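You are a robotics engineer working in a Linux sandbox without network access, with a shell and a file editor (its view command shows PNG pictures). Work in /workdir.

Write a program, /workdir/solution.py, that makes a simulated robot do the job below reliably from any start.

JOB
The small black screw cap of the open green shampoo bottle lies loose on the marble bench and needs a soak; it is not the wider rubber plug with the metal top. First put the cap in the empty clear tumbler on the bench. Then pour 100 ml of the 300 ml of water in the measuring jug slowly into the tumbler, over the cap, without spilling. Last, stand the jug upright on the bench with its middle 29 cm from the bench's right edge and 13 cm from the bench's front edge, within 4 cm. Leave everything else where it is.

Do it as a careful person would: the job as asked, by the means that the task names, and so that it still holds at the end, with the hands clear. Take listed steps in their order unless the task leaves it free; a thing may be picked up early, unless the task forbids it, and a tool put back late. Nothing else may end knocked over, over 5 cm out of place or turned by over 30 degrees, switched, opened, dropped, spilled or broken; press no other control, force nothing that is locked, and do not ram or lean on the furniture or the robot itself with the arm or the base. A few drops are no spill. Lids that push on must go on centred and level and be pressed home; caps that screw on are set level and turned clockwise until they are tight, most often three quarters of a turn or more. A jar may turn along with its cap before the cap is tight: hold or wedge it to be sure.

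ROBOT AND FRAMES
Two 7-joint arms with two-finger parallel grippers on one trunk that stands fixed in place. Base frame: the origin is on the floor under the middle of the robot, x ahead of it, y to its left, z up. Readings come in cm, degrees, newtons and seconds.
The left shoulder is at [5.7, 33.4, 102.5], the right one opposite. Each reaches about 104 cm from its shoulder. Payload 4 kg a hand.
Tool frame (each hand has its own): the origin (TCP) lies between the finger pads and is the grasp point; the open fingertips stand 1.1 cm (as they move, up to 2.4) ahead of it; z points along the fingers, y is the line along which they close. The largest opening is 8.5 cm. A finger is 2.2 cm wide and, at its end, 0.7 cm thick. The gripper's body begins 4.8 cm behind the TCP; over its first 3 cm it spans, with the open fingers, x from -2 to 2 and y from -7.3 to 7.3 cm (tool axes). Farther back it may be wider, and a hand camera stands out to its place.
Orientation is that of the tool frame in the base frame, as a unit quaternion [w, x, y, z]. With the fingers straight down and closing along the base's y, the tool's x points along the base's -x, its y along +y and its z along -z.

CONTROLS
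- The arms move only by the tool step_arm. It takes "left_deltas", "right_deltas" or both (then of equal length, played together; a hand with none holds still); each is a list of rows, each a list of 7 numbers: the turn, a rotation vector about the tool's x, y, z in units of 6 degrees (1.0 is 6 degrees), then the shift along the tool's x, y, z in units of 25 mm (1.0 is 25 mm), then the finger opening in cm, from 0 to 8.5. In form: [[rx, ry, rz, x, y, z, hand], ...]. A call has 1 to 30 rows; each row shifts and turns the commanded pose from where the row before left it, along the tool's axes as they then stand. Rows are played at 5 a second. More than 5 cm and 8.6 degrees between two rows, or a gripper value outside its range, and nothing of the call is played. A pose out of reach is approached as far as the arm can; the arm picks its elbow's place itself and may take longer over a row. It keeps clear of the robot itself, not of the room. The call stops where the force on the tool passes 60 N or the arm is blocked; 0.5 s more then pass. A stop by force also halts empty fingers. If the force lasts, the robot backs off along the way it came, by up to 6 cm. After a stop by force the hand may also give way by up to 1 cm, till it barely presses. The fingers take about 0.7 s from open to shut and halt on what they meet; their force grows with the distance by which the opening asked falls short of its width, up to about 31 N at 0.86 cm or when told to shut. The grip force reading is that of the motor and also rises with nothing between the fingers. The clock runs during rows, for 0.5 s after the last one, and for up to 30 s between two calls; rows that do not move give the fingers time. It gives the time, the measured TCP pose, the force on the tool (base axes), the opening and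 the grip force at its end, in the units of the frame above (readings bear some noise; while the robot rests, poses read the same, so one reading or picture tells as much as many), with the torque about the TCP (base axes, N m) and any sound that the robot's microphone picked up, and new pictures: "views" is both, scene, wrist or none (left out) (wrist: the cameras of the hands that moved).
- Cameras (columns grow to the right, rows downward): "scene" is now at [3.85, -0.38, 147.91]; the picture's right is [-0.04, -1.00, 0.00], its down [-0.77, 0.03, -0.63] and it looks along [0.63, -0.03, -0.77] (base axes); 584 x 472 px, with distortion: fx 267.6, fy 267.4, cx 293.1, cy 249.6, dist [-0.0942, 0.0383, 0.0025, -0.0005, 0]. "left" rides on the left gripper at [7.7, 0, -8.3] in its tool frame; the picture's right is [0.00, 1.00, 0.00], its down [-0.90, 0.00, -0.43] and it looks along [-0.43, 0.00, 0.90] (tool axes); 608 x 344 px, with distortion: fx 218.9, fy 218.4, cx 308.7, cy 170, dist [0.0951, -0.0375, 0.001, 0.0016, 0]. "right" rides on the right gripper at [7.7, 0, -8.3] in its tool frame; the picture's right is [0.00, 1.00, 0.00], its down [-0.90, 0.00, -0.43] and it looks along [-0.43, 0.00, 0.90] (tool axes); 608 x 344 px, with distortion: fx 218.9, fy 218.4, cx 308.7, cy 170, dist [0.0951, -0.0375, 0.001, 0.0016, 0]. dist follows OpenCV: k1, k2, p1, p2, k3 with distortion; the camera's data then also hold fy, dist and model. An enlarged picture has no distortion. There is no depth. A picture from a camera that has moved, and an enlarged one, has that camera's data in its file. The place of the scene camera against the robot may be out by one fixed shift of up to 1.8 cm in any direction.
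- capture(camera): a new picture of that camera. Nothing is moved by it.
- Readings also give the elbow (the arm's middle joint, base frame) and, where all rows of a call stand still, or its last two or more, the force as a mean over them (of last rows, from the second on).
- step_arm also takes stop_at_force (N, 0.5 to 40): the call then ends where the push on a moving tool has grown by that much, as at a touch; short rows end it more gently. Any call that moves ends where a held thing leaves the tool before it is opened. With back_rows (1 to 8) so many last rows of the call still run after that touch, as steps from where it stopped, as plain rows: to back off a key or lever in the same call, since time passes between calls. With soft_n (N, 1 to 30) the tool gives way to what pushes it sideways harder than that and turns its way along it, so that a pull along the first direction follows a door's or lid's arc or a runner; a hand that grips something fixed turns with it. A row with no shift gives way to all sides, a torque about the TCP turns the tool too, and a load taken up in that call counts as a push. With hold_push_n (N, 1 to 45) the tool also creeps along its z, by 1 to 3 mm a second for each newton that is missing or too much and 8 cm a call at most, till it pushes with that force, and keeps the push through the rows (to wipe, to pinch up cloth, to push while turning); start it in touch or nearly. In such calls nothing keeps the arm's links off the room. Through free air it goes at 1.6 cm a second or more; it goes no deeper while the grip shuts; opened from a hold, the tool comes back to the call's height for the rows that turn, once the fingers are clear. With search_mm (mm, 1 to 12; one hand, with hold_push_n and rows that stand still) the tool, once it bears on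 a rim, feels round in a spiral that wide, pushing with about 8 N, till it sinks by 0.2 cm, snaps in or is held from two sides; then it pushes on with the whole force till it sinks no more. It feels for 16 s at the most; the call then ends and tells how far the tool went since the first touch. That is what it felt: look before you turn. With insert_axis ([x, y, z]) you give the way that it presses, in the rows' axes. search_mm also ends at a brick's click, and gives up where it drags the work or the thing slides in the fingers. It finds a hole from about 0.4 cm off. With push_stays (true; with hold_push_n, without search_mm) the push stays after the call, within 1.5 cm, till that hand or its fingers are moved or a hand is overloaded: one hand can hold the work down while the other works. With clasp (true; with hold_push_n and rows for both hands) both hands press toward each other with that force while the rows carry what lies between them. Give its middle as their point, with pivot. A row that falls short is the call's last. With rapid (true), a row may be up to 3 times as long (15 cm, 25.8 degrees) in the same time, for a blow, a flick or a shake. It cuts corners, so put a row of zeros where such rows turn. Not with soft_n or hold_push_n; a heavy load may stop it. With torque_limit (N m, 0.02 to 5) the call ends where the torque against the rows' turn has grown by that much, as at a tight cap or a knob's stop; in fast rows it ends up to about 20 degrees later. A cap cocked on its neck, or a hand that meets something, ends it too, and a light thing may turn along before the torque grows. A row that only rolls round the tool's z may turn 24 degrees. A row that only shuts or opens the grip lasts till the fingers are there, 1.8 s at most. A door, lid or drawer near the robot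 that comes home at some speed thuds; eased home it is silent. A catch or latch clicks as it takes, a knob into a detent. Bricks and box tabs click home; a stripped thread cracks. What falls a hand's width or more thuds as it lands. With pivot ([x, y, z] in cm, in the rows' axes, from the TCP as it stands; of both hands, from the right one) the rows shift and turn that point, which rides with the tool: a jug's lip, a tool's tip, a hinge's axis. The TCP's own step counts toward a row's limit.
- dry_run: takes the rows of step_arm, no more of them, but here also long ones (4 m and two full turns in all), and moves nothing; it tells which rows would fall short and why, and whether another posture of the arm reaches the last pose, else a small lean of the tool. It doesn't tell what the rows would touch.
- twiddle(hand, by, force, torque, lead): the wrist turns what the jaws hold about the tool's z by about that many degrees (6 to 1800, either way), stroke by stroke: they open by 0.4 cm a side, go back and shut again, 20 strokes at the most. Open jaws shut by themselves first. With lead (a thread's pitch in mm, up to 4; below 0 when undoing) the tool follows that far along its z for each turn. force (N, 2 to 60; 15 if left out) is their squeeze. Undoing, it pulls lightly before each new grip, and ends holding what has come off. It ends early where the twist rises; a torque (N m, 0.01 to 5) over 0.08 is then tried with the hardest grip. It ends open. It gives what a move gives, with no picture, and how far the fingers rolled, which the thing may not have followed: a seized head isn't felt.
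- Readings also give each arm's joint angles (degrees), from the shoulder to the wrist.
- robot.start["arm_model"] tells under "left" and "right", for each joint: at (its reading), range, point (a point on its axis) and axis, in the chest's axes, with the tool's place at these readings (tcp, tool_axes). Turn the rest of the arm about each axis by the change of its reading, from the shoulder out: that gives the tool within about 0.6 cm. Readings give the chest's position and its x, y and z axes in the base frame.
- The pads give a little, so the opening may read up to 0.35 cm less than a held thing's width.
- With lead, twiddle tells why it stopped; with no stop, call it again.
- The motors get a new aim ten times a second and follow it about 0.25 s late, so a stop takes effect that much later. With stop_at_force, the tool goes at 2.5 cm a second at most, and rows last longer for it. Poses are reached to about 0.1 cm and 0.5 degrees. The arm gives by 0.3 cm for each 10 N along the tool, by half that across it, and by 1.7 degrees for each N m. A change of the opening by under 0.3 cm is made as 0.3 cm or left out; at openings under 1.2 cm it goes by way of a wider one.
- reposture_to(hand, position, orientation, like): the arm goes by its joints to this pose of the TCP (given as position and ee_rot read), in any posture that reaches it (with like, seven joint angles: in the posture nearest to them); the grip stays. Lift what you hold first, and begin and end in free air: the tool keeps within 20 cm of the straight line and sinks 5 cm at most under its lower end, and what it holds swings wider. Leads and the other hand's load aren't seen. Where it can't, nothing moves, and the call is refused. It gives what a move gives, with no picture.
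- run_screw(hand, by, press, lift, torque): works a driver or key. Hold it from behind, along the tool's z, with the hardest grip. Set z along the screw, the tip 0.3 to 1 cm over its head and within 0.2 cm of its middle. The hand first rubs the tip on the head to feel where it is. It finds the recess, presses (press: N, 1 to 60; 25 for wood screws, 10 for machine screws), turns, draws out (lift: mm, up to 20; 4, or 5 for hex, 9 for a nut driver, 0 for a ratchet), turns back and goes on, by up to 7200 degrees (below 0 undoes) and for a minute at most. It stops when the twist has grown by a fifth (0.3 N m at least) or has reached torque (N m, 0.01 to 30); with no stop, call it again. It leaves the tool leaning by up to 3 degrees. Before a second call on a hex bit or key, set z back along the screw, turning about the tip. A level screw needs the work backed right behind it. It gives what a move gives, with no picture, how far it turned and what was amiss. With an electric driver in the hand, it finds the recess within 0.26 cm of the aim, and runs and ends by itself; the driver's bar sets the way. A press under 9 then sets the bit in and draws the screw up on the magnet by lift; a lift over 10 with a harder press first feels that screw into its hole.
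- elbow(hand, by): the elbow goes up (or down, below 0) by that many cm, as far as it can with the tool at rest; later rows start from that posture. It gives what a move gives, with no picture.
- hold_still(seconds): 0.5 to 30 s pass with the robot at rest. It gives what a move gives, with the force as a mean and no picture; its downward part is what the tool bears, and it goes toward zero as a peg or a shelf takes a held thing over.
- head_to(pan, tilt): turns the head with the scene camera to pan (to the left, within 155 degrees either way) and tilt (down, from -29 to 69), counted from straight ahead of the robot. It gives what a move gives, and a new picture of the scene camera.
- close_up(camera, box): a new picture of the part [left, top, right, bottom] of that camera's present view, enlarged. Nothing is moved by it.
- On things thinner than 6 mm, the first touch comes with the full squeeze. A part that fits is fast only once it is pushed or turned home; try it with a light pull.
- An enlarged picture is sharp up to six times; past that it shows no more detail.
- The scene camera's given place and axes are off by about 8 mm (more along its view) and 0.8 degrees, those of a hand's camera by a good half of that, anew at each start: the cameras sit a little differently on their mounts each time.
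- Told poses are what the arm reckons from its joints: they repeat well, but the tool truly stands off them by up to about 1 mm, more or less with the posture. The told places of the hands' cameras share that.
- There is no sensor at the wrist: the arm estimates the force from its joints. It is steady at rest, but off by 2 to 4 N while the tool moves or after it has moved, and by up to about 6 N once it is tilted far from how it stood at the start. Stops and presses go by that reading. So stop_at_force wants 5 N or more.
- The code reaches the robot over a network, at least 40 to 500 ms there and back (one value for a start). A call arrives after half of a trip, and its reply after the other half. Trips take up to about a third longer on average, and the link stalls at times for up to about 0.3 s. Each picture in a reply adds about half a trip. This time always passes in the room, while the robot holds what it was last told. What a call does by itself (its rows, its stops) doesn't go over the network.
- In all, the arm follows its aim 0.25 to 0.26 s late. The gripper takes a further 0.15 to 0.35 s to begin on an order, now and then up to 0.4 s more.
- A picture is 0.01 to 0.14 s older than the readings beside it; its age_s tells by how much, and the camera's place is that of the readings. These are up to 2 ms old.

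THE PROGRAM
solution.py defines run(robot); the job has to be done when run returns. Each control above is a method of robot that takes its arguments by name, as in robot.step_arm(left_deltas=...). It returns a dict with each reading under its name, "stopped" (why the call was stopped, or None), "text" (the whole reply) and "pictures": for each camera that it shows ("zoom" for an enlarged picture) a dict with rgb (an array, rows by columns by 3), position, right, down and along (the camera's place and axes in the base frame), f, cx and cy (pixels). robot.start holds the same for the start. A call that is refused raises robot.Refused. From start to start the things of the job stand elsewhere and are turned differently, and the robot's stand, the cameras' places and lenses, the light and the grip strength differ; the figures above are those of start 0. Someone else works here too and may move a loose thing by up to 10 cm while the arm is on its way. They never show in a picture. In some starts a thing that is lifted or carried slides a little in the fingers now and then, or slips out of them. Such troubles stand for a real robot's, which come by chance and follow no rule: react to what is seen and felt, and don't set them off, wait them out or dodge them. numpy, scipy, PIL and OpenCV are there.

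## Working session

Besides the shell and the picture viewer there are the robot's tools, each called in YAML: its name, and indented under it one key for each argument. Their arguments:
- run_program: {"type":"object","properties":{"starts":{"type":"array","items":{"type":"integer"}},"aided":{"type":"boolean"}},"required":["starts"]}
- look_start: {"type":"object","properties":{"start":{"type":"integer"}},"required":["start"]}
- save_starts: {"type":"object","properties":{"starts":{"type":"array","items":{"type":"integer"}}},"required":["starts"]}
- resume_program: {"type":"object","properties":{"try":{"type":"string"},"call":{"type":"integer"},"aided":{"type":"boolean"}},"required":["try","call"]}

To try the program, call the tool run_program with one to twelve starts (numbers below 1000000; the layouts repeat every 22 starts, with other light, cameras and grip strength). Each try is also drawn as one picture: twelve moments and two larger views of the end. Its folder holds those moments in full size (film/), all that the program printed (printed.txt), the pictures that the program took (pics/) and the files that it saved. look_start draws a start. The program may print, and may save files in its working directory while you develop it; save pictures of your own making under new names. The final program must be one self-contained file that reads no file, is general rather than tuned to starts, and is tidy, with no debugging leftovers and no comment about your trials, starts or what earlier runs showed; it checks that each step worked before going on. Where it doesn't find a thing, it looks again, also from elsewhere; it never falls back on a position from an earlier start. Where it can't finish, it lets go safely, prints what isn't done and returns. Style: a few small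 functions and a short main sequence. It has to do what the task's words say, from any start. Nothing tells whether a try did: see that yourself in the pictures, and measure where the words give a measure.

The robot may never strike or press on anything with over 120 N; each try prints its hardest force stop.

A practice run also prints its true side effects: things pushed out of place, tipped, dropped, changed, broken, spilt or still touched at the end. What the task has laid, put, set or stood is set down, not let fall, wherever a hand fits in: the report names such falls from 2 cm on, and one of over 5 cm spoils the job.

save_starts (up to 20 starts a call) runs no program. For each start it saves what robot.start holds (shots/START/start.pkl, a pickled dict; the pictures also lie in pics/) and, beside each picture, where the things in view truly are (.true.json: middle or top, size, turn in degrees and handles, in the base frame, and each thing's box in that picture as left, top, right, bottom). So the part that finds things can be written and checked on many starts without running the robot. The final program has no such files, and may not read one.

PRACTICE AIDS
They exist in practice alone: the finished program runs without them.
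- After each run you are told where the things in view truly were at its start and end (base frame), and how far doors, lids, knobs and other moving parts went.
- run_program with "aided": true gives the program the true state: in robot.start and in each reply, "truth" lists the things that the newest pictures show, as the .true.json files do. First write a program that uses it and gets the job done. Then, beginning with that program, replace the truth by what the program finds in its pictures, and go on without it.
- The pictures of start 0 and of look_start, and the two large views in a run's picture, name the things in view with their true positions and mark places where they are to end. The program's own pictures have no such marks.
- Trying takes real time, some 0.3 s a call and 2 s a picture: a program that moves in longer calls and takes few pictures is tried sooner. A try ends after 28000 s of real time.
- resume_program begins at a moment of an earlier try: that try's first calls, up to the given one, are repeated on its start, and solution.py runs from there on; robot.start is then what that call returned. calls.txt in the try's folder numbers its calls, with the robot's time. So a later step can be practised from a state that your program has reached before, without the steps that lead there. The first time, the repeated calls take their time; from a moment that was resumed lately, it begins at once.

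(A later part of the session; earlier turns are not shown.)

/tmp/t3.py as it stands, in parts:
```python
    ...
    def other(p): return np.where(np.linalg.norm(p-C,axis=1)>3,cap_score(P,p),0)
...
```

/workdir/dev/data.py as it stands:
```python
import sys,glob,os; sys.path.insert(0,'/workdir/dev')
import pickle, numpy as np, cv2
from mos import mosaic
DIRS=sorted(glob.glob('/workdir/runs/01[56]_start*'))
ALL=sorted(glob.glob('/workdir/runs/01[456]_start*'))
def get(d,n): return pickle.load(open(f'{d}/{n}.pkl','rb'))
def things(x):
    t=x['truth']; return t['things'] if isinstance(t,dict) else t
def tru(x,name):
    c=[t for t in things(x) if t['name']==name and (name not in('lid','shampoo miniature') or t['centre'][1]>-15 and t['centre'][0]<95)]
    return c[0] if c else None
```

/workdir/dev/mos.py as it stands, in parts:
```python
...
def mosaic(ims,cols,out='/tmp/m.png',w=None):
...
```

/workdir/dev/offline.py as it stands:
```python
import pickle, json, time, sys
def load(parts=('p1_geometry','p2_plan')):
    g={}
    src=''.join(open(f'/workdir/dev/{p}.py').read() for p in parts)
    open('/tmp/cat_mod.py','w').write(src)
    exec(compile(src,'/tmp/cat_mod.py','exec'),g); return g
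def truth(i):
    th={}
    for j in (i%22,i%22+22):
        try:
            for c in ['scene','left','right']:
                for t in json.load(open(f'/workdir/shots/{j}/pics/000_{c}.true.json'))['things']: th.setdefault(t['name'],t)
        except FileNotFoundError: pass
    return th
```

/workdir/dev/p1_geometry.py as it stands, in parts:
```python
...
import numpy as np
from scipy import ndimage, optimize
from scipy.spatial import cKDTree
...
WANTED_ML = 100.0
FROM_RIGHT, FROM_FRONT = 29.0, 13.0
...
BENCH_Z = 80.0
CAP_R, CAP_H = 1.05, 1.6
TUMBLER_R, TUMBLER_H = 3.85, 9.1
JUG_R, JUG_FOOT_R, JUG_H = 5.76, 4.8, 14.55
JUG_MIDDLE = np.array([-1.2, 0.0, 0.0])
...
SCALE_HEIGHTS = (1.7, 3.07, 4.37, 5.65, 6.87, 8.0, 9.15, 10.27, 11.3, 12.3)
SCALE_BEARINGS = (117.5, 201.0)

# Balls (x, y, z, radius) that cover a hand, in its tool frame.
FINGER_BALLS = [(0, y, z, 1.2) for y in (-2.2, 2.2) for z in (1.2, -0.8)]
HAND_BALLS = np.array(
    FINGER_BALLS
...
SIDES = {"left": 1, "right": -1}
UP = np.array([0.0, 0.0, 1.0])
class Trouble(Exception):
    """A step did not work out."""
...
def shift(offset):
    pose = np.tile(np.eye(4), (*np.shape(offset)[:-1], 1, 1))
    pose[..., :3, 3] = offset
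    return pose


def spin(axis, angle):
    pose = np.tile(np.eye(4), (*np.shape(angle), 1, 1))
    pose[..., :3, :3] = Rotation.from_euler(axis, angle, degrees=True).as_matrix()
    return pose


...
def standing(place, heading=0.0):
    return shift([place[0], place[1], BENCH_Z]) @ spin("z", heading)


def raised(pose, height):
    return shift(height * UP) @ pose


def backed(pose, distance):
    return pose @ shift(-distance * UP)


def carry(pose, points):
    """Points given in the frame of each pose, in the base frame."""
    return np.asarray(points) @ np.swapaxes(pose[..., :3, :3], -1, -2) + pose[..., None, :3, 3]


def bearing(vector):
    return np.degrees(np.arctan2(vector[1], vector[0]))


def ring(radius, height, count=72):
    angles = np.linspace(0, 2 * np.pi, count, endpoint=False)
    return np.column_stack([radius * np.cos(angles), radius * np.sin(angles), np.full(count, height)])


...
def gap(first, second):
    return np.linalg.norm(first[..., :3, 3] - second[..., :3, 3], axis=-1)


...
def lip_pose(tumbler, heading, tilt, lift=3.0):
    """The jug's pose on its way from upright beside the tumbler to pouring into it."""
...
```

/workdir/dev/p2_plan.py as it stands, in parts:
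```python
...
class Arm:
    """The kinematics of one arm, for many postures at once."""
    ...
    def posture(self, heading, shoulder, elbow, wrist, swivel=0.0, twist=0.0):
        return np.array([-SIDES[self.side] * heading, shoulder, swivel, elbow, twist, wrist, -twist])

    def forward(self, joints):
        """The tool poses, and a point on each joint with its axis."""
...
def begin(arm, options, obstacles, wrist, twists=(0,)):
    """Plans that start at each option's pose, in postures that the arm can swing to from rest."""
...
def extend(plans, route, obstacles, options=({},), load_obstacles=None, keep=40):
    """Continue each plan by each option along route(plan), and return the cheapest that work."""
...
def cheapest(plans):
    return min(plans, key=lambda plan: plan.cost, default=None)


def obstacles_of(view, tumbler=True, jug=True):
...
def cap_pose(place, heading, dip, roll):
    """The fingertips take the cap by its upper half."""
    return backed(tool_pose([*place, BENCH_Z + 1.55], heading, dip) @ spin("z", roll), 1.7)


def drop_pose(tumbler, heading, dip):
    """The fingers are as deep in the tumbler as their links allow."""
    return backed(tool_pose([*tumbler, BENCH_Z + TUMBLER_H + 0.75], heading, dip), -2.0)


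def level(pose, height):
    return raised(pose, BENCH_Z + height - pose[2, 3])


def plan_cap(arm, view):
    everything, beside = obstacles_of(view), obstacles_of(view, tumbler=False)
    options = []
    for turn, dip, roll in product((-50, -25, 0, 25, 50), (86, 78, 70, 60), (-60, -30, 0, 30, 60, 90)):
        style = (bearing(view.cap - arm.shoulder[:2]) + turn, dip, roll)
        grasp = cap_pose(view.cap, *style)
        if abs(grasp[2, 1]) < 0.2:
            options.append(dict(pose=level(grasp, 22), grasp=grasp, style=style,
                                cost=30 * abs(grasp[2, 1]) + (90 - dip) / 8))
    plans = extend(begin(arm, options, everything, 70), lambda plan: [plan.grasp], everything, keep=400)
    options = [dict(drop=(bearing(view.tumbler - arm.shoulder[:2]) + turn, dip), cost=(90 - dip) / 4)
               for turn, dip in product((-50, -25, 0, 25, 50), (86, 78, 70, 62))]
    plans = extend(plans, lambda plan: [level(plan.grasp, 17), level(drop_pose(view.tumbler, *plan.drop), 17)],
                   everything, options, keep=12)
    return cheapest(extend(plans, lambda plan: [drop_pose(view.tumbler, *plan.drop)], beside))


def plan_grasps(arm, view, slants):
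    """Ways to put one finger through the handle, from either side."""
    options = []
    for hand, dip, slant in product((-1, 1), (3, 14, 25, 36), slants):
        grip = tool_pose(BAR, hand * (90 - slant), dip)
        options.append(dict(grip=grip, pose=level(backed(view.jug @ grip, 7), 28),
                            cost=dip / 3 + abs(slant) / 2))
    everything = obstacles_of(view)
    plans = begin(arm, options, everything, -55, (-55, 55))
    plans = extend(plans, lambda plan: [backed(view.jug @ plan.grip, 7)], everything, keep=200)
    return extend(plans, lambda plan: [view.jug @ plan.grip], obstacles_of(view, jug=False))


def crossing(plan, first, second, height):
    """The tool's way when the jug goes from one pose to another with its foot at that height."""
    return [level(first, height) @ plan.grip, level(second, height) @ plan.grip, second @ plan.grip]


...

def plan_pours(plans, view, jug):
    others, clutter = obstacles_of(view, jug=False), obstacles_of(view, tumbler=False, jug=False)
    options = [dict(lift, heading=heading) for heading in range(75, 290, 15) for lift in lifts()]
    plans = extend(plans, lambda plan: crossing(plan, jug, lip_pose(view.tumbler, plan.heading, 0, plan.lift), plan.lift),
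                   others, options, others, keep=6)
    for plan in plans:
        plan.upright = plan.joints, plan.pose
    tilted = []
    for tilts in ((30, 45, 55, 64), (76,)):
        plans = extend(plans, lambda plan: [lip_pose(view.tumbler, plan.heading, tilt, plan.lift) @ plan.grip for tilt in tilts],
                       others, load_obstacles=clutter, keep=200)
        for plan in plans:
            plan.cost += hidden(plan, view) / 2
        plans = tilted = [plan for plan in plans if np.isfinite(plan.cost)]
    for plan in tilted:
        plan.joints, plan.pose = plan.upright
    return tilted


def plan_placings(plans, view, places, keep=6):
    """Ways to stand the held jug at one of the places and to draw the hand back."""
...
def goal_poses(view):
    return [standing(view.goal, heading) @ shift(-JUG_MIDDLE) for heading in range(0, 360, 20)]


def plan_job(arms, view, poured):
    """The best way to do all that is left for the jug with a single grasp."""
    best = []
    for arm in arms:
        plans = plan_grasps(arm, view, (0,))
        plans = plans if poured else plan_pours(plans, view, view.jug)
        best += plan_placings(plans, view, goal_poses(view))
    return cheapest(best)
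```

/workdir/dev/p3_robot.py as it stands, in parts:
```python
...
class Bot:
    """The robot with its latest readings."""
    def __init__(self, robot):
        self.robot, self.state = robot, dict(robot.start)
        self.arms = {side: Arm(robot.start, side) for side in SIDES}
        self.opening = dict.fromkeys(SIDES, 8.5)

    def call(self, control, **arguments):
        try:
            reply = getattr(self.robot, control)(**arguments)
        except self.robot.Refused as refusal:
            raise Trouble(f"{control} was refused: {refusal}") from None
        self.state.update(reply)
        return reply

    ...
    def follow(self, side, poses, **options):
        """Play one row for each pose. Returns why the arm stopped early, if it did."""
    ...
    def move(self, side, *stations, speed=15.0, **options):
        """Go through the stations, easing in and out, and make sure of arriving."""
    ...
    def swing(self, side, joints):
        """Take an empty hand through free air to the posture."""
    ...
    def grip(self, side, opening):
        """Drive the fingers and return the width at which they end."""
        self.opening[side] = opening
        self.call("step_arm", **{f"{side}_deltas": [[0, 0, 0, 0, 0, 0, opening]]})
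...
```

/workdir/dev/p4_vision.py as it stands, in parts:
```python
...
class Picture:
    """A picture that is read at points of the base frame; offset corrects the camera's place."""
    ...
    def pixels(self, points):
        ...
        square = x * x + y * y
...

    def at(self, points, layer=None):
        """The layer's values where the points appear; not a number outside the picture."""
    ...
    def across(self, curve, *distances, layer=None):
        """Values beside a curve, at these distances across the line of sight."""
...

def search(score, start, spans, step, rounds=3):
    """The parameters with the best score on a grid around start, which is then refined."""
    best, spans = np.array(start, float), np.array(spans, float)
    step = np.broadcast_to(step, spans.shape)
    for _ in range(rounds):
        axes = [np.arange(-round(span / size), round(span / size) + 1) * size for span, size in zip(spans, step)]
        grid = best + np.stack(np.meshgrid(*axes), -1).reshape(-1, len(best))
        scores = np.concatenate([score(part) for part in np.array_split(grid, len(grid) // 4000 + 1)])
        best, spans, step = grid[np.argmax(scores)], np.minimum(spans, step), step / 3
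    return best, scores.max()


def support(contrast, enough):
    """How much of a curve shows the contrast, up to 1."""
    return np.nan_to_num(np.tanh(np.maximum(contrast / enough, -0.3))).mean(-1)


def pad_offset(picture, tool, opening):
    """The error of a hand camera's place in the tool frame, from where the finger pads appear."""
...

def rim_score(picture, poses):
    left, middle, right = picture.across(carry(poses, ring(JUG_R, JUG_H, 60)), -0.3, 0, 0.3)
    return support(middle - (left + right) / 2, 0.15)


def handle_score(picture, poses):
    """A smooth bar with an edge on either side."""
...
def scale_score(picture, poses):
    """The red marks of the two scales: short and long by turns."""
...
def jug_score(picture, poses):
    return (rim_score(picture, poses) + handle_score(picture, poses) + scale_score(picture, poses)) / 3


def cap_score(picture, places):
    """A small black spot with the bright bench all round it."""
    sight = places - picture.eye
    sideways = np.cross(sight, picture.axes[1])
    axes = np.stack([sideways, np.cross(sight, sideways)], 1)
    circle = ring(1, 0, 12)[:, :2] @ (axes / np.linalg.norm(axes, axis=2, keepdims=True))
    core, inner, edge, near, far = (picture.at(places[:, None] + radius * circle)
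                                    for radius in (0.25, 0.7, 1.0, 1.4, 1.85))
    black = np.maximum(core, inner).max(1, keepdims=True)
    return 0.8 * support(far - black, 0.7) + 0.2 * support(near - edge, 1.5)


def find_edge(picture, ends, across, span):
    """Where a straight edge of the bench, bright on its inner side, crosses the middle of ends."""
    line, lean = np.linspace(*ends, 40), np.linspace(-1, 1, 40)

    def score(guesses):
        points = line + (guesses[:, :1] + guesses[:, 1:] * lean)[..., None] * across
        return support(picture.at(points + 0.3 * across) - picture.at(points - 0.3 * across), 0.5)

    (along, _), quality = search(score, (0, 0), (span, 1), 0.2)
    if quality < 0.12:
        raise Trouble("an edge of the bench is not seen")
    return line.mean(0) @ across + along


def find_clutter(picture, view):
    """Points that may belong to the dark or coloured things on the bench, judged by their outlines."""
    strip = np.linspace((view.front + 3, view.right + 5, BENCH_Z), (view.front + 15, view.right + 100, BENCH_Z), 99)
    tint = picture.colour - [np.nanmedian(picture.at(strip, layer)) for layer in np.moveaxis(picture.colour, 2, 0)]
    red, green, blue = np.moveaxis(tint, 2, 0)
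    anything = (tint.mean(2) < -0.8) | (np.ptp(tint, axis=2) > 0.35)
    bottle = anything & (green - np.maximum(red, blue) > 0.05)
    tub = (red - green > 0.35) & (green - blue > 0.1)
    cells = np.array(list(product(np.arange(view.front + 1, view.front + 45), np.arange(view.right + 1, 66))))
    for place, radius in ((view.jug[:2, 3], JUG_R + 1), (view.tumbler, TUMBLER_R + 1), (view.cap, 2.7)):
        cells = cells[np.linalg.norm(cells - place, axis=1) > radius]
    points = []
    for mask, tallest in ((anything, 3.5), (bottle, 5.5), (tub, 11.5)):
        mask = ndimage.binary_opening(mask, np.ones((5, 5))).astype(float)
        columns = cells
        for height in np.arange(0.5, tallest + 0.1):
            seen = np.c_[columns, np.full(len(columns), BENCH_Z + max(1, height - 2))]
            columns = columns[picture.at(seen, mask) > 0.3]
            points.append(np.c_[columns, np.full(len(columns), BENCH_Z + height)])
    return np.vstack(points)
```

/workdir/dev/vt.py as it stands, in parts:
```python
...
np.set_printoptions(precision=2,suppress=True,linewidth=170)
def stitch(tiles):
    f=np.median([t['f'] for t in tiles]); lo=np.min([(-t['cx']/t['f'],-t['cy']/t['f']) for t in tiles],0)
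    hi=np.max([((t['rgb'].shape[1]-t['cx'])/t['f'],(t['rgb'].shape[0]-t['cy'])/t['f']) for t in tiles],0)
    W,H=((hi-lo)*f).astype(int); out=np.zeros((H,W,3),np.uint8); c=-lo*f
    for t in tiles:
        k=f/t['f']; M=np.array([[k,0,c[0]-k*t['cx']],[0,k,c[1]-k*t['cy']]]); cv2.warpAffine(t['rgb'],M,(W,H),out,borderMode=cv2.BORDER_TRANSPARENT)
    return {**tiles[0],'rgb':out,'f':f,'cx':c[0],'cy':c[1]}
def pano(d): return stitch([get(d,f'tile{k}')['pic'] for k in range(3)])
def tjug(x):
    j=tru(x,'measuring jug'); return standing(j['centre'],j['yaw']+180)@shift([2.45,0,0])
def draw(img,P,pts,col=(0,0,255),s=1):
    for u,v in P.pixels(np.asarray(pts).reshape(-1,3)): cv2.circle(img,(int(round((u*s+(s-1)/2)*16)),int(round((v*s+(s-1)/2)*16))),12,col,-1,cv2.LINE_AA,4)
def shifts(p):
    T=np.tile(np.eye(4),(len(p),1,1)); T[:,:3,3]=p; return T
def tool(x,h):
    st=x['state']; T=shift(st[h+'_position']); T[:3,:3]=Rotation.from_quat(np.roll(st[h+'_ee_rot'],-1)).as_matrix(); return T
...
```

View /tmp/m.png

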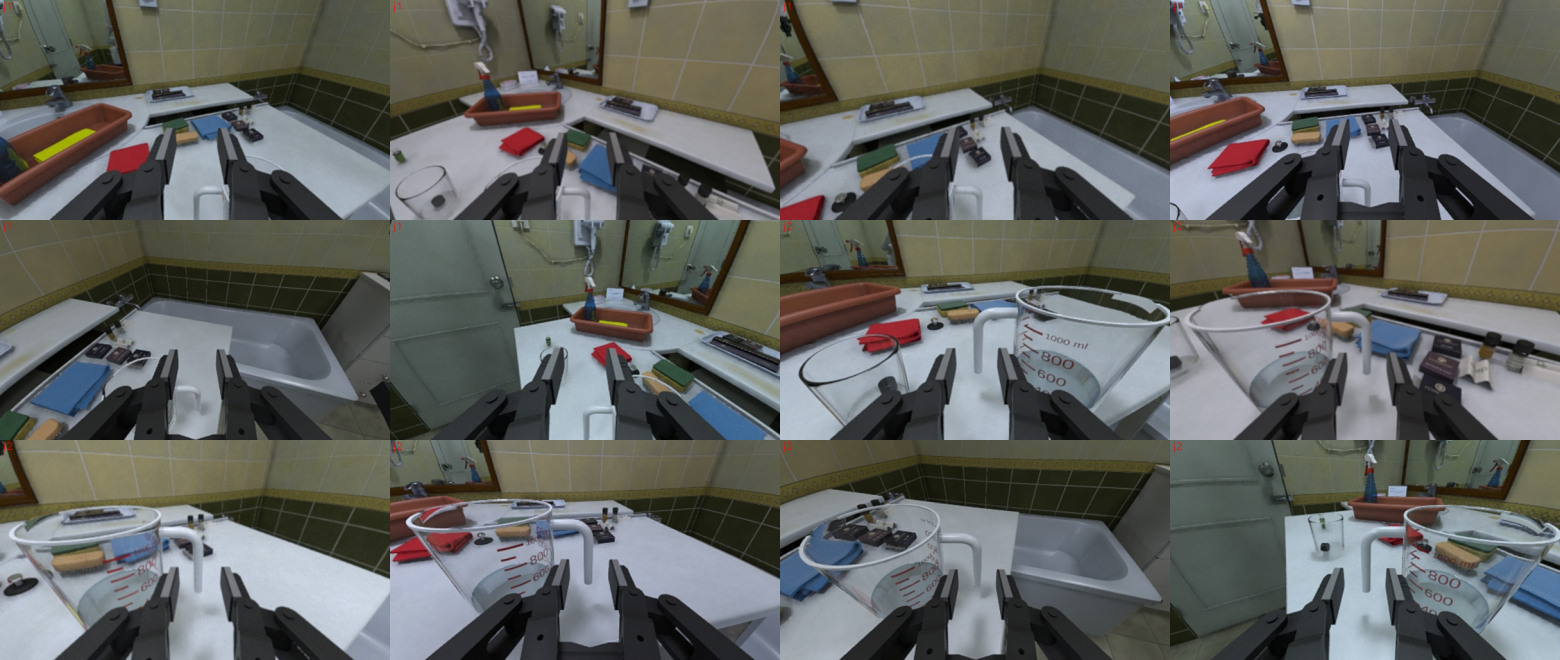

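```bash
cd /workdir/dev; python3 - <<'E'
s=open('p4_vision.py').read()
old=s[s.index("    black = np.maximum(core, inner)"):s.index("def find_edge")]
s=s.replace(old,'''    black = np.maximum(core, inner).max(1, keepdims=True)
    dimmest_around = np.sort(np.maximum(near, far), 1)[:, :4]
    return 0.8 * support(dimmest_around - black, 0.6) + 0.2 * support(near - edge, 1.5)


''')
s=s.replace('''def search(score, start, spans, step, rounds=3):
    """The parameters with the best score on a grid around start, which is then refined."""''','''def search(score, start, spans, step):
    """The parameters with the best score on a grid around start, which is refined twice."""''').replace("range(rounds)","range(3)")
old=s[s.index("    points = []\n    for mask, tallest"):]
s=s.replace(old,'''    points = []
    for mask, tallest, overhang in ((anything, 3.5, 0), (bottle, 5.5, 0), (tub, 11.5, 3)):
        mask = ndimage.binary_opening(ndimage.binary_closing(mask, np.ones((3, 3))), np.ones((5, 5)))
        feet = cells[picture.at(np.insert(cells, 2, BENCH_Z + 1.2, 1), mask.astype(float)) > 0.3]
        columns = cells[cKDTree(feet).query(cells)[0] <= overhang]
        points += [np.insert(columns, 2, BENCH_Z + height, 1) for height in np.arange(0.5, tallest + 0.1)]
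    return np.vstack(points)


def water_volume(picture, foot):
    """The ml in the tumbler, from the darker, bluer band over the water line; None if no line shows."""
    heights = np.arange(TUMBLER_FLOOR, 7, 0.02)
    turns = spin("z", bearing(picture.eye - foot) + np.arange(-54, 55, 2))
    wall = foot + carry(turns, np.c_[3.2 + 0.045 * heights, 0 * heights, heights])
    values = picture.at(wall, picture.colour @ (-3, 1, 1))
    steps = np.nan_to_num(np.median(17.5 * ndimage.gaussian_filter1d(values, 7, order=1), 0))
    return ML_PER_CM * (heights[np.argmax(steps)] - TUMBLER_FLOOR) if steps.max() > 0.13 else None


''')
s=s.replace('''def cap_score(picture, places):''','''def fit_jug(picture, guess, span, turn):
    """The standing jug's best pose near the guess, and how well it fits."""
    def poses(changes):
        return shift(changes[..., :3]) @ guess @ spin("z", changes[..., 3])

    change, quality = search(lambda changes: jug_score(picture, poses(changes)), np.zeros(4),
                             (span, span, 0.2, turn), (0.2, 0.2, 0.2, 1.5))
    return level(poses(change), 0), quality


def cap_score(picture, places):''')
s=s.replace('''def rim_score(picture, poses):
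    left, middle, right = picture.across(carry(poses, ring(JUG_R, JUG_H, 60)), -0.3, 0, 0.3)''','''def rim_score(picture, places):
    left, middle, right = picture.across(places[:, None] + ring(JUG_R, JUG_H, 60), -0.3, 0, 0.3)''')
s=s.replace("return (rim_score(picture, poses) +","return (rim_score(picture, poses[:, :3, 3]) +")
s=s.replace('''def support(contrast''','''def locate(picture, score, place, spans, step=0.4):
    return search(lambda places: score(picture, places), place, spans, step)


def support(contrast''')
open('p4_vision.py','w').write(s)

s=open('p1_geometry.py').read()
s=s.replace("TUMBLER_R, TUMBLER_H = 3.85, 9.1\n","TUMBLER_R, TUMBLER_H, TUMBLER_FLOOR, ML_PER_CM = 3.85, 9.1, 1.1, 34.5\n").replace("from scipy import ndimage, optimize","from scipy import ndimage").replace("CAP_R, CAP_H = 1.05, 1.6\n","CAP_Z = BENCH_Z + 0.85\n")
s=s.replace("SCALE_BEARINGS = (117.5, 201.0)\n","""SCALE_BEARINGS = (117.5, 201.0)

# Pouring: no water runs at DRY_TILT, and some still follows while the jug is tipped back.
DRY_TILT, LAST_TILT, ML_PER_DEGREE, AFTERFLOW_ML = 54.0, 78.0, 17.5, 7.0
""")
open('p1_geometry.py','w').write(s)

s=open('p2_plan.py').read()
old=s[s.index("def plan_cap(arm"):s.index("def plan_grasps")]
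s=s.replace(old,'''def plan_drops(plans, view):
    """Ways to take the held cap over the tumbler and down into it."""
    options = [dict(turn=turn, dip=dip, cost=(90 - dip) / 4)
               for turn, dip in product((-50, -25, 0, 25, 50), (86, 78, 70, 62))]

    def inside(plan):
        return drop_pose(view.tumbler, bearing(view.tumbler - plan.arm.shoulder[:2]) + plan.turn, plan.dip)

    plans = extend(plans, lambda plan: [level(plan.pose, 17), level(inside(plan), 17)],
                   obstacles_of(view), options, keep=12)
    return extend(plans, lambda plan: [inside(plan)], obstacles_of(view, tumbler=False))


def plan_cap(arm, view):
    options = []
    for turn, dip, roll in product((-50, -25, 0, 25, 50), (86, 78, 70, 60), (-60, -30, 0, 30, 60, 90)):
        style = (bearing(view.cap - arm.shoulder[:2]) + turn, dip, roll)
        grasp = cap_pose(view.cap, *style)
        if abs(grasp[2, 1]) < 0.2:
            options.append(dict(pose=level(grasp, 22), grasp=grasp, style=style,
                                cost=30 * abs(grasp[2, 1]) + (90 - dip) / 8))
    everything = obstacles_of(view)
    plans = extend(begin(arm, options, everything, 70), lambda plan: [plan.grasp], everything, keep=400)
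    return plan_drops(plans, view)


''')
old=s[s.index("def plan_job("):]
s=s.replace(old,'''def plan_job(arms, view, pouring):
    """The best way to do all that is left for the jug with a single grasp."""
    found = []
    for arm in arms:
        plans = plan_grasps(arm, view, (0,))
        found += plan_placings(plan_pours(plans, view) if pouring else plans, view, goal_poses(view))
    return cheapest(found)


def plan_turning(arms, view, pouring, dearest):
    """A way to stand the jug elsewhere, with its handle where the job costs less than dearest."""
    spots = [(view.front + ahead, view.right + along) for ahead in (9, 16) for along in range(21, 90, 8)]
    places = [standing(spot, heading) for spot in spots for heading in (75, 105, 255, 285)
              if np.linalg.norm(spot - view.goal) > 9 and np.linalg.norm(spot - view.tumbler) > 18]
    plans = [plan for arm in arms for plan in plan_placings(plan_grasps(arm, view, (0, -15, 15)), view, places, 3)]
    for _ in range(8):
        plan = cheapest(plans)
        if plan is None:
            break
        rest = plan_job(arms, Record(**{**vars(view), "jug": plan.place}), pouring)
        if rest and plan.cost + rest.cost < dearest:
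            return plan
        plans = [other for other in plans if other.place is not plan.place]
    return None


''')
s=s.replace("def plan_pours(plans, view, jug):","def plan_pours(plans, view):").replace("crossing(plan, jug, lip_pose","crossing(plan, view.jug, lip_pose")
open('p2_plan.py','w').write(s)

s=open('p3_robot.py').read()
s=s.replace('''        self.opening = dict.fromkeys(SIDES, 8.5)
''','''        self.opening = dict.fromkeys(SIDES, 8.5)
        self.head = None
        self.head_offset = np.zeros(3)
        self.hand_offsets = {side: (np.zeros(3), 0.0) for side in SIDES}
''')
s=s.rstrip()+'''

    def here(self, side, **details):
        """A plan that starts from the arm's present posture."""
        joints = np.array(self.state[f"{side}_joint angles"])
        return Record(arm=self.arms[side], joints=joints, pose=self.pose(side), cost=0.0, **details)

    def zoom(self, place, size):
        """The data of the head camera's enlarged picture of a place, size cm high."""
        rows, columns = self.head.light.shape
        middle = self.head.pixels(place - self.head_offset)
        half = self.head.focal * size / 2 / np.linalg.norm(place - self.head.eye) * (columns / rows, 1)
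        box = np.clip([middle - half, middle + half], 0, (columns, rows)).round().astype(int)
        return self.call("close_up", camera="scene", box=box.ravel().tolist())["pictures"]["zoom"]

    def head_picture(self, place, size):
        return Picture(self.zoom(np.array(place), size), self.head_offset)

    def panorama(self):
        """The whole bench, put together from three enlarged pictures."""
        self.head = Picture(self.call("head_to", pan=0, tilt=42)["pictures"]["scene"])
        return Picture(stitch([self.zoom(np.array([78, y, BENCH_Z]), 46) for y in (42, 0, -42)]), self.head_offset)

    def hand_picture(self, side):
        data, tool = self.call("capture", camera=side)["pictures"][side], self.pose(side)
        if self.opening[side] > 3:
            fit = pad_offset(Picture(data), tool, self.state[f"{side}_opening"])
            self.hand_offsets[side] = max(fit, self.hand_offsets[side], key=lambda pair: pair[1])
        return Picture(data, tool[:3, :3] @ self.hand_offsets[side][0])


'''
open('p3_robot.py','w').write(s)

s=open('p4_vision.py').read()
s=s.replace('''def search(score''','''def stitch(tiles):
    """One picture from enlarged pictures that share a camera's place and axes."""
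    focal = tiles[0]["f"]
    corners = [(np.array(corner) - (tile["cx"], tile["cy"])) * focal / tile["f"]
               for tile in tiles for corner in ((0, 0), tile["rgb"].shape[1::-1])]
    centre, (width, height) = -np.min(corners, 0), np.ptp(corners, axis=0).astype(int)
    whole = np.zeros((height, width, 3), np.uint8)
    for tile in tiles:
        scale = focal / tile["f"]
        placing = np.c_[scale * np.eye(2), centre - scale * np.array([tile["cx"], tile["cy"]])]
        cv2.warpAffine(tile["rgb"], placing, (width, height), whole, borderMode=cv2.BORDER_TRANSPARENT)
    return {**tiles[0], "rgb": whole, "cx": centre[0], "cy": centre[1]}


def search(score''',1)
open('p4_vision.py','w').write(s)
E
cat > p5_job.py <<'E'
# ---------------------------------------------------------------- looking round

def viewpoints(bot, panorama):
    """The head's picture, and then, as long as they are asked for, pictures from above by the hands."""
    yield panorama
    for side, heading in product(SIDES, (5, -25)):
        bot.grip(side, 8.5)
        bot.swing(side, bot.arms[side].posture(SIDES[side] * heading, 22, 62, 90))
        picture = bot.hand_picture(side)
        bot.park(side)
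        yield picture


def find(bot, panorama, name, score, middle, spans, enough):
    for picture in viewpoints(bot, panorama):
        place, quality = locate(picture, score, middle, spans)
        if quality > enough:
            return place, picture
    raise Trouble(f"the {name} is not seen")


def survey(bot):
    """Where everything stands, seen with both arms out of the way."""
    for side in SIDES:
        bot.park(side)
    panorama = bot.panorama()
    region = (80, 0, BENCH_Z), (22, 62, 0)
    tumbler, tumbler_picture = find(bot, panorama, "tumbler", tumbler_score, *region, 0.42)
    jug, jug_picture = find(bot, panorama, "jug", rim_score, *region, 0.42)
    if not bot.head_offset.any() and tumbler_picture is jug_picture is panorama:
        tumbler, jug = (locate(panorama, score, place, (3, 2, 3), 0.2)[0]
                        for score, place in ((tumbler_score, tumbler), (rim_score, jug)))
        bot.head_offset[2] = BENCH_Z - (tumbler[2] + jug[2]) / 2
        panorama.eye += bot.head_offset
        tumbler, jug = (locate(panorama, score, [*place[:2], BENCH_Z], (2, 2, 0))[0]
                        for score, place in ((tumbler_score, tumbler), (rim_score, jug)))
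    view = Record(tumbler=tumbler[:2], eye=panorama.eye)
    view.jug = orient_jug(bot.head_picture(jug + 7 * UP, 26) if jug_picture is panorama else jug_picture, jug)
    view.front = find_edge(panorama, [(66, -45, BENCH_Z - 2), (66, -5, BENCH_Z - 2)], np.array([1, 0, 0]), 14)
    view.right = find_edge(panorama, [(view.front + x, -55, BENCH_Z) for x in (1, 42)], np.array([0, 1, 0]), 14) - 0.5
    view.goal = np.array([view.front + FROM_FRONT, view.right + FROM_RIGHT])
    return view, panorama


def orient_jug(picture, place):
    place, _ = locate(picture, rim_score, place, (1.5, 1, 1.5), 0.15)
    poses = shift(place) @ spin("z", np.arange(360))
    best = np.argmax(handle_score(picture, poses) + scale_score(picture, poses))
    return standing(locate(picture, rim_score, [*place[:2], BENCH_Z], (2, 2, 0))[0], best)


def find_cap(bot, panorama, view):
    """The cap's place on the bench, or None if it lies in the tumbler."""
    middle, spans = (view.front + 15, view.right + 56, CAP_Z), (14, 55, 0)
    for picture in viewpoints(bot, panorama):
        place, quality = locate(picture, cap_score, middle, spans)
        inside, inside_quality = locate(picture, cap_score, [*view.tumbler, CAP_Z + TUMBLER_FLOOR], (3, 3, 0))
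        if inside_quality > max(0.55, quality - 0.1) and np.linalg.norm(inside[:2] - view.tumbler) < 3.0:
            return None
        if quality > 0.65 and np.linalg.norm(place[:2] - view.tumbler) > TUMBLER_R + 0.5:
            return place[:2]
    raise Trouble("the cap is not seen")


def realign(bot, view, error, name):
    """Correct the head camera, and what it has seen, by the error that a hand camera shows."""
    if np.linalg.norm(bot.head_offset[:2] + error) > 3.5:
        raise Trouble(f"the {name} is no longer where it was")
    bot.head_offset[:2] += error
    for places in (view.cap, view.tumbler, view.goal, view.jug[:2, 3], view.clutter[:, :2]):
        places += error


def confirm(bot, name, score, place):
    """Make sure that the head does not see the thing somewhere else by now."""
    picture = bot.head_picture([*place, BENCH_Z + 9], 34)
    found, quality = locate(picture, score, [*place, BENCH_Z], (11, 11, 0))
    if quality > 0.4 and np.linalg.norm(found[:2] - place) > 2:
        raise Trouble(f"the {name} is no longer where it was")


# ---------------------------------------------------------------- the cap

def pick_cap(bot, view, plan):
    side = plan.arm.side
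    bot.grip(side, 4.2)
    bot.swing(side, plan.first)
    for span, height in ((4, 8), (1.2, 0)):
        found, quality = locate(bot.hand_picture(side), cap_score, [*view.cap, CAP_Z], (span, span, 0), 0.2)
        if quality < 0.4:
            raise Trouble("the cap is no longer where it was")
        realign(bot, view, found[:2] - view.cap, "cap")
        grasp = cap_pose(view.cap, *plan.style)
        if height:
            confirm(bot, "tumbler", tumbler_score, view.tumbler)
        bot.move(side, level(grasp, height) if height else grasp, speed=12)
    if not 1.3 < bot.grip(side, 0) < 2.7:
        raise Trouble("the fingers missed the cap")


def drop_cap(bot, view, side):
    """Go over the tumbler until the hand camera sees it right below, then lower the cap into it."""
    for _ in range(4):
        plan = cheapest(plan_drops([bot.here(side)], view))
        if plan is None:
            raise Trouble("the cap can't be taken to the tumbler")
        bot.move(side, level(bot.pose(side), 17), level(plan.pose, 17))
        found, quality = locate(bot.hand_picture(side), tumbler_score, [*view.tumbler, BENCH_Z], (11, 11, 0), 0.25)
        if quality < 0.25:
            break
        error, view.tumbler = found[:2] - view.tumbler, found[:2]
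        if np.linalg.norm(error) < 1.5:
            inside = shift([*error, 0]) @ plan.pose
            bot.move(side, level(inside, 14), inside, speed=8)
            bot.grip(side, 2.7)
            bot.move(side, level(inside, 22))
            return
    raise Trouble("the tumbler is not seen from above")


def move_cap(bot, view):
    plan = cheapest([plan for arm in bot.arms.values() for plan in plan_cap(arm, view)])
    if plan is None:
        raise Trouble("no hand can get at the cap")
    side = plan.arm.side
    pick_cap(bot, view, plan)
    source = bot.pose(side)
    try:
        drop_cap(bot, view, side)
    except Trouble:
        if 1.3 < bot.grip(side, 0) < 2.7:
            bot.move(side, level(bot.pose(side), 17), level(source, 17), source)
        raise


# ---------------------------------------------------------------- the jug

def take_jug(bot, view, plan):
    side = plan.arm.side
    bot.grip(side, 3.6)
    bot.swing(side, plan.first)
    confirm(bot, "jug", rim_score, view.jug[:2, 3])
    bot.move(side, backed(view.jug @ plan.grip, 7))
    found, quality = fit_jug(bot.hand_picture(side), view.jug, 2.4, 9)
    if quality < 0.3:
        raise Trouble("the jug's handle is not where it was seen")
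    realign(bot, view, (found - view.jug)[:2, 3], "jug")
    view.jug = found
    confirm(bot, "tumbler", tumbler_score, view.tumbler)
    bot.move(side, backed(view.jug @ plan.grip, 5), view.jug @ plan.grip, speed=8)
    if not 0.8 < bot.grip(side, 0) < 1.7:
        raise Trouble("the fingers missed the handle")


def held_jug(bot, plan):
    return bot.pose(plan.arm.side) @ np.linalg.inv(plan.grip)


def set_down(bot, plan, place, height):
    """Carry the jug to the place with its foot at that height, lower it gently and let it go."""
    side, jug = plan.arm.side, held_jug(bot, plan)
    bot.move(side, *crossing(plan, standing(jug[:2, 3], bearing(jug[:2, 0])), raised(place, 1.6), height), speed=12)
    bot.follow(side, [raised(place @ plan.grip, above) for above in np.arange(1.45, -0.3, -0.15)], stop_at_force=6)
    bot.grip(side, 3.6)


def tip(bot, view, plan, tilt, rate):
    """Tip the jug along its pouring path, at so many degrees a second."""
    start = np.degrees(np.arccos(min(1, held_jug(bot, plan)[2, 2])))
    tilts = np.linspace(start, tilt, int(5 * abs(tilt - start) / rate) + 2)[1:]
    poses = [lip_pose(view.tumbler, plan.heading, angle, plan.lift) @ plan.grip for angle in tilts]
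    stopped = bot.follow(plan.arm.side, poses)
    if stopped or gap(bot.pose(plan.arm.side), poses[-1]) > 0.8:
        raise Trouble(f"the jug could not be tipped: {stopped or 'the hand fell short'}")


def read_tumbler(bot, view):
    """The tumbler's place and the water in it, by the head camera."""
    picture = bot.head_picture([*view.tumbler, BENCH_Z + 5], 17)
    foot, quality = locate(picture, tumbler_score, [*view.tumbler, BENCH_Z], (2, 2, 0), 0.25)
    if quality < 0.35:
        raise Trouble("the tumbler is no longer where it was")
    return foot[:2], water_volume(picture, foot)


def pour(bot, view, plan, done):
    """Tip the jug by small steps, watching the water rise; read it at rest and add what is missing."""
    tip(bot, view, plan, DRY_TILT - 14, 14)
    view.tumbler, volume = read_tumbler(bot, view)
    done.ml = volume or done.ml
    tilt = max(DRY_TILT, done.tilt - 2)
    while done.ml < WANTED_ML - 7 and tilt < LAST_TILT:
        tip(bot, view, plan, DRY_TILT, 8)
        aim = tilt + (WANTED_ML - done.ml) / ML_PER_DEGREE
        tip(bot, view, plan, tilt, 6)
        while tilt < min(aim, LAST_TILT):
            done.tilt = tilt = min(aim, tilt + 1.25)
            tip(bot, view, plan, tilt, 2.5)
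            _, volume = read_tumbler(bot, view)
            if tilt < aim and (volume or not done.ml):
                done.ml = volume or 0
                aim = tilt + (WANTED_ML - AFTERFLOW_ML - done.ml) / ML_PER_DEGREE
        tip(bot, view, plan, DRY_TILT, 15)
        done.ml = read_tumbler(bot, view)[1] or 0
    tip(bot, view, plan, 0, 16)


def move_jug(bot, view, done):
    """Pour, if that is still to do, and stand the jug at its place; or else turn it for a better grasp."""
    arms, pouring = bot.arms.values(), not poured(done)
    plan = plan_job(arms, view, pouring)
    if plan is None or plan.cost > 70:
        turning = plan_turning(arms, view, pouring, plan.cost if plan else np.inf)
        plan, pouring = (turning, False) if turning else (plan, pouring)
    if plan is None:
        raise Trouble("no hand can get at the jug")
    goal = view.goal.copy()
    take_jug(bot, view, plan)
    try:
        if pouring:
            beside = lip_pose(view.tumbler, plan.heading, 0, plan.lift)
            bot.move(plan.arm.side, *crossing(plan, view.jug, beside, plan.lift)[:2], speed=12)
            pour(bot, view, plan, done)
        set_down(bot, plan, shift([*view.goal - goal, 0]) @ plan.place, plan.drop)
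    except Trouble:
        set_down(bot, plan, view.jug, 11)
        raise


# ---------------------------------------------------------------- the job

def withdraw(bot):
    """Open a hand that is down at the bench, draw it back along its fingers and lift it clear."""
    for side in SIDES:
        pose = bot.pose(side)
        if pose[2, 3] < BENCH_Z + 20:
            if bot.opening[side] == 0:
                bot.grip(side, 3.2)
            back = backed(pose, 7) if pose[2, 2] > -0.7 else raised(pose, 4)
            bot.move(side, back, level(back, 28))


def poured(done):
    return done.ml >= WANTED_ML - 7 or done.tilt >= LAST_TILT


def next_step(bot, done):
    """Look at the bench and do the first thing that is not done."""
    view, panorama = survey(bot)
    cap = None if done.cap else find_cap(bot, panorama, view)
    done.cap = cap is None
    done.jug = np.linalg.norm(carry(view.jug, [JUG_MIDDLE])[0, :2] - view.goal) < 2.2
    view.cap = view.tumbler.copy() if done.cap else cap
    view.clutter = find_clutter(panorama, view)
    if not done.cap:
        move_cap(bot, view)
    elif not (poured(done) and done.jug):
        done.jug = False
        move_jug(bot, view, done)


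def run(robot):
    bot, done = Bot(robot), Record(cap=False, ml=0.0, tilt=0.0, jug=False)
    for _ in range(14):
        try:
            withdraw(bot)
            next_step(bot, done)
        except Trouble as trouble:
            print(f"Starting over: {trouble}.")
        if done.cap and poured(done) and done.jug:
            break
    print("The cap is in the tumbler." if done.cap else "NOT DONE: the cap is not in the tumbler.")
    print(f"{'' if abs(done.ml - WANTED_ML) < 15 else 'NOT DONE: '}{done.ml:.0f} ml have been poured.")
    print("The jug stands at its place." if done.jug else "NOT DONE: the jug is not at its place.")
E
cat > offline.py.new <<'E'
E
rm offline.py.new
cat > /tmp/t7.py <<'E'
import sys; sys.path.insert(0,'/workdir/dev')
from vt import *
globals().update(load(('p1_geometry','p2_plan','p3_robot','p4_vision','p5_job')))
st=pickle.load(open('/workdir/shots/0/start.pkl','rb')); arms=[Arm(st,s) for s in SIDES]
for a in arms:
    for h in (5,-25):
        T=a.forward(a.posture(SIDES[a.side]*h,22,62,90)[None])[0][0]; print(a.side,h,T[:3,3],T[:3,2],T[:3,0])
ims=[];LUT=cv2.applyColorMap(np.arange(256,dtype=np.uint8)[None],2)[0]; V={}
class B:
    def park(s,x): pass
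    def panorama(s): return Picture(pano(s.d),s.head_offset)
    def head_picture(s,p,z): return Picture(get(s.d,'jugz')['pic'],s.head_offset)
for i,d in enumerate(DIRS):
    b=B(); b.d=d; b.head_offset=np.zeros(3); x=get(d,'scene'); tt=np.array(tru(x,'tumbler')['centre'][:2]); J=tjug(x); cap=np.array(tru(x,'lid')['centre'][:2]); t=time.time()
    v,P=survey(b); v.cap=find_cap(b,P,v); v.clutter=cl=find_clutter(P,v); e=v.cap-cap; V[int(d[-3:])]=v
    print(d[-3:],b.head_offset[2].round(2),'cap',e,'tum',v.tumbler-tt-e,'jug',(v.jug-J)[:2,3]-e,round(bearing((np.linalg.inv(J)@v.jug)[:2,0])),'goal-jug',v.goal-(cap+[1,-54])-(v.jug-J)[:2,3],round(time.time()-t,1),flush=True)
    if i%2==0:
        f=v.front; im=np.full((50*6,130*6,3),255,np.uint8)
        for p in cl[np.argsort(cl[:,2])]: cv2.rectangle(im,(int((68-p[1])*6),int((f+48-p[0])*6),6,6),tuple(int(q) for q in LUT[int((p[2]-80)*21)]),-1)
        bt=tru(x,'shampoo miniature')['centre'][:2]
        for p,rr in ((tt,3.9),(J[:2,3],5.7),(cap,1),(bt,1.2)): p=p+e; cv2.circle(im,(int((68.5-p[1])*6),int((f+48.5-p[0])*6)),int(rr*6),(0,0,0))
        ims+=[im]
pickle.dump(V,open('/tmp/V.pkl','wb')); mosaic(ims[:10],2)
E
cd ..; timeout 550 python3 -u /tmp/t7.py
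```

```text
left 5 [ 56.08  37.25 114.01] [ 0.1   0.01 -0.99] [0.99 0.09 0.1 ]
left -25 [ 51.49  11.64 114.01] [ 0.09 -0.04 -0.99] [ 0.9  -0.42  0.1 ]
right 5 [ 56.08 -37.23 114.01] [ 0.1  -0.01 -0.99] [ 0.99 -0.09  0.1 ]
right -25 [ 51.49 -11.62 114.01] [ 0.09  0.04 -0.99] [0.9  0.42 0.1 ]Traceback (most recent call last):
  File "/tmp/t7.py", line 15, in <module>
    v,P=survey(b); v.cap=find_cap(b,P,v); v.clutter=cl=find_clutter(P,v); e=v.cap-cap; V[int(d[-3:])]=v
        ~~~~~~^^^
  File "/tmp/cat_mod.py", line 708, in survey
    jug, jug_picture = find(bot, panorama, "jug", rim_score, *region, 0.42)
                       ~~~~^^^^^^^^^^^^^^^^^^^^^^^^^^^^^^^^^^^^^^^^^^^^^^^^
  File "/tmp/cat_mod.py", line 694, in find
    for picture in viewpoints(bot, panorama):
                   ~~~~~~~~~~^^^^^^^^^^^^^^^
  File "/tmp/cat_mod.py", line 686, in viewpoints
    bot.grip(side, 8.5)
    ^^^^^^^^
AttributeError: 'B' object has no attribute 'grip'
```

View /tmp/m.png

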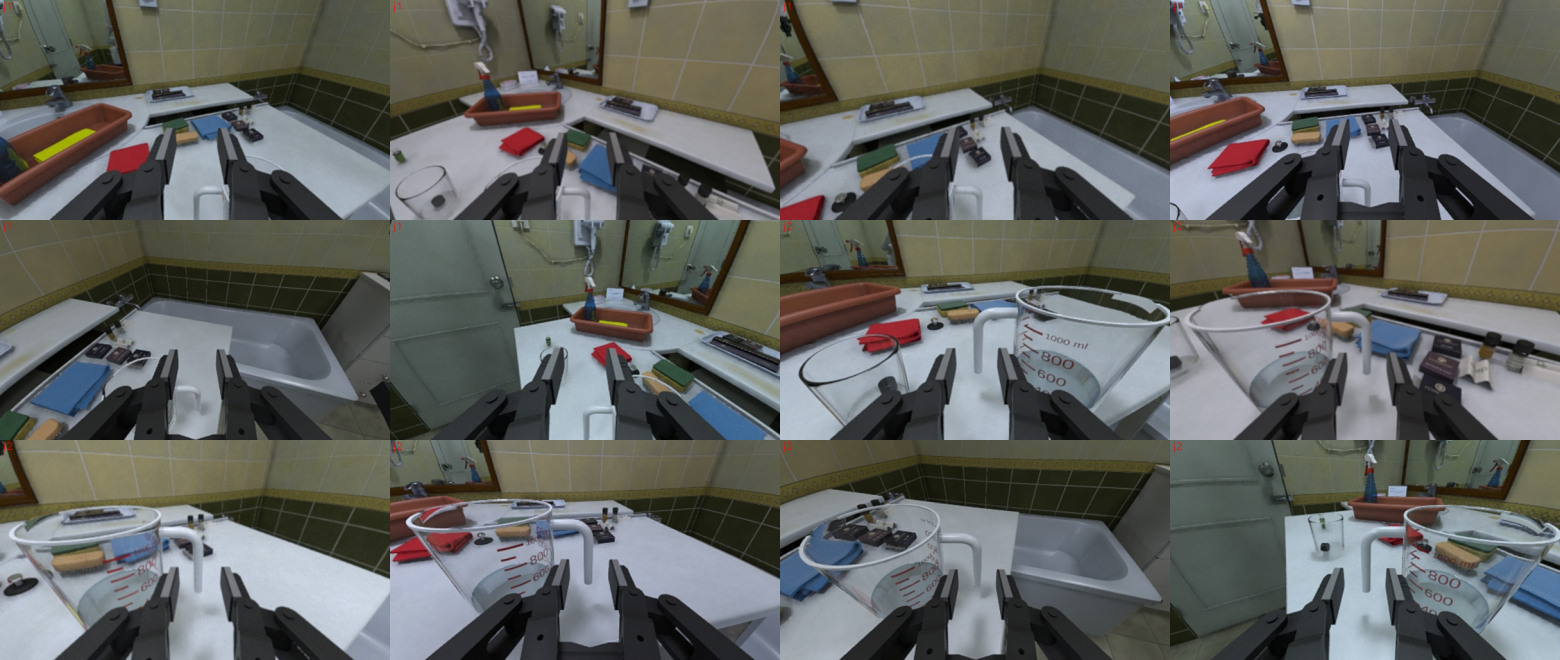

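```bash
cd /workdir; cat > /tmp/t8.py <<'E'
import sys; sys.path.insert(0,'/workdir/dev')
from vt import *
for d in DIRS:
    x=get(d,'scene'); P=Picture(pano(d)); tt=np.array(tru(x,'tumbler')['centre'][:2]); J=tjug(x)[:2,3]; o=d[-3:]
    for sc,tr in ((tumbler_score,tt),(rim_score,J)):
        for step in (.4,.28):
            t=time.time(); p,q=locate(P,sc,(80,0,80),(22,62,0),step); o+=f' {np.linalg.norm(p[:2]-tr):4.1f} {q:.2f} ({time.time()-t:.1f})'
        p,q=search(lambda p:np.where(np.linalg.norm(p[:,:2]-tr,axis=1)>7,sc(P,p),0),(80,0,80),(22,62,0),.4); o+=f' 2nd {p[:2].round()} {q:.2f} |'
    print(o,flush=True)
E
timeout 550 python3 /tmp/t8.py
```

```text
114  1.5 0.69 (1.6)  1.5 0.69 (2.7) 2nd [ 93. -39.] 0.13 | 36.1 0.41 (1.5)  2.0 0.75 (3.2) 2nd [ 93. -35.] 0.41 |
115  1.9 0.94 (1.1)  2.0 0.94 (2.1) 2nd [80. 18.] 0.12 |  2.3 0.93 (1.3)  2.3 0.93 (2.9) 2nd [ 80. -18.] 0.36 |
116  1.1 0.94 (1.6)  1.1 0.94 (3.4) 2nd [82.  8.] 0.08 |  1.1 0.87 (1.8)  1.1 0.87 (3.4) 2nd [87. 35.] 0.39 |
117  0.7 0.86 (1.0)  0.7 0.86 (2.8) 2nd [ 97. -20.] 0.14 |  0.3 0.83 (1.3)  0.3 0.83 (2.7) 2nd [88. -6.] 0.39 |
118  1.9 0.93 (1.2)  1.9 0.93 (2.2) 2nd [68. 46.] 0.13 |  2.1 0.90 (1.4)  2.2 0.90 (3.3) 2nd [ 84. -23.] 0.41 |
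119  2.2 0.67 (1.4)  2.2 0.68 (2.6) 2nd [87. -6.] 0.11 |  2.5 0.90 (1.7)  2.5 0.90 (3.4) 2nd [ 84. -17.] 0.37 |
120  4.3 0.39 (1.3)  4.4 0.39 (2.6) 2nd [83. 11.] 0.18 |  3.8 0.56 (1.6)  3.8 0.57 (2.9) 2nd [ 82. -14.] 0.38 |
121  0.9 0.75 (1.2)  0.9 0.75 (2.3) 2nd [ 99. -12.] 0.13 |  1.1 0.93 (1.4)  1.1 0.94 (3.0) 2nd [ 93. -48.] 0.37 |
122  1.4 0.96 (1.6)  1.4 0.96 (2.8) 2nd [ 77. -14.] 0.15 |  1.4 0.92 (1.9)  1.4 0.92 (3.2) 2nd [ 82. -24.] 0.41 |
123  1.9 0.86 (0.9)  1.9 0.87 (1.8) 2nd [ 90. -34.] 0.12 |  2.5 0.85 (1.1)  2.5 0.85 (2.4) 2nd [ 80. -18.] 0.37 |
124  0.4 0.64 (1.0)  0.4 0.64 (2.1) 2nd [86. 19.] 0.09 |  1.1 0.89 (2.0)  1.0 0.89 (3.4) 2nd [93. 46.] 0.43 |
125  1.2 0.83 (1.4)  1.2 0.83 (2.8) 2nd [91. -7.] 0.09 |  2.1 0.88 (1.8)  2.1 0.88 (3.3) 2nd [91.  4.] 0.38 |
126  2.7 0.75 (1.2)  2.8 0.77 (2.7) 2nd [ 94. -16.] 0.21 |  3.9 0.77 (1.4)  4.0 0.77 (2.9) 2nd [ 76. -20.] 0.36 |
127  1.1 0.58 (1.0)  1.1 0.59 (2.1) 2nd [73. -8.] 0.18 |  1.1 0.79 (1.6)  1.1 0.79 (3.2) 2nd [ 83. -28.] 0.45 |
128  0.6 0.86 (1.2)  0.6 0.86 (2.2) 2nd [ 89. -16.] 0.11 |  0.2 0.87 (1.6)  0.2 0.87 (3.7) 2nd [ 93. -49.] 0.50 |
129  0.3 0.75 (1.6)  0.3 0.75 (2.6) 2nd [ 87. -11.] 0.13 |  1.1 0.86 (1.5)  1.1 0.86 (3.5) 2nd [82.  2.] 0.37 |
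130  2.1 0.93 (1.1)  2.1 0.93 (2.1) 2nd [74. -5.] 0.14 |  2.2 0.74 (1.5)  2.2 0.74 (2.4) 2nd [80. -6.] 0.34 |
131  0.5 0.94 (1.0)  0.5 0.93 (2.2) 2nd [73.  8.] 0.11 |  1.0 0.88 (1.9)  1.1 0.89 (3.4) 2nd [92. 46.] 0.40 |
132  3.4 0.66 (1.0)  3.4 0.66 (2.1) 2nd [101.  60.] 0.26 |  4.4 0.54 (1.4)  4.0 0.52 (2.6) 2nd [71.  8.] 0.38 |
133  2.0 0.61 (1.0)  2.0 0.62 (2.5) 2nd [70. -1.] 0.18 |  1.8 0.88 (1.3)  1.8 0.88 (2.8) 2nd [ 80. -26.] 0.38 |
```

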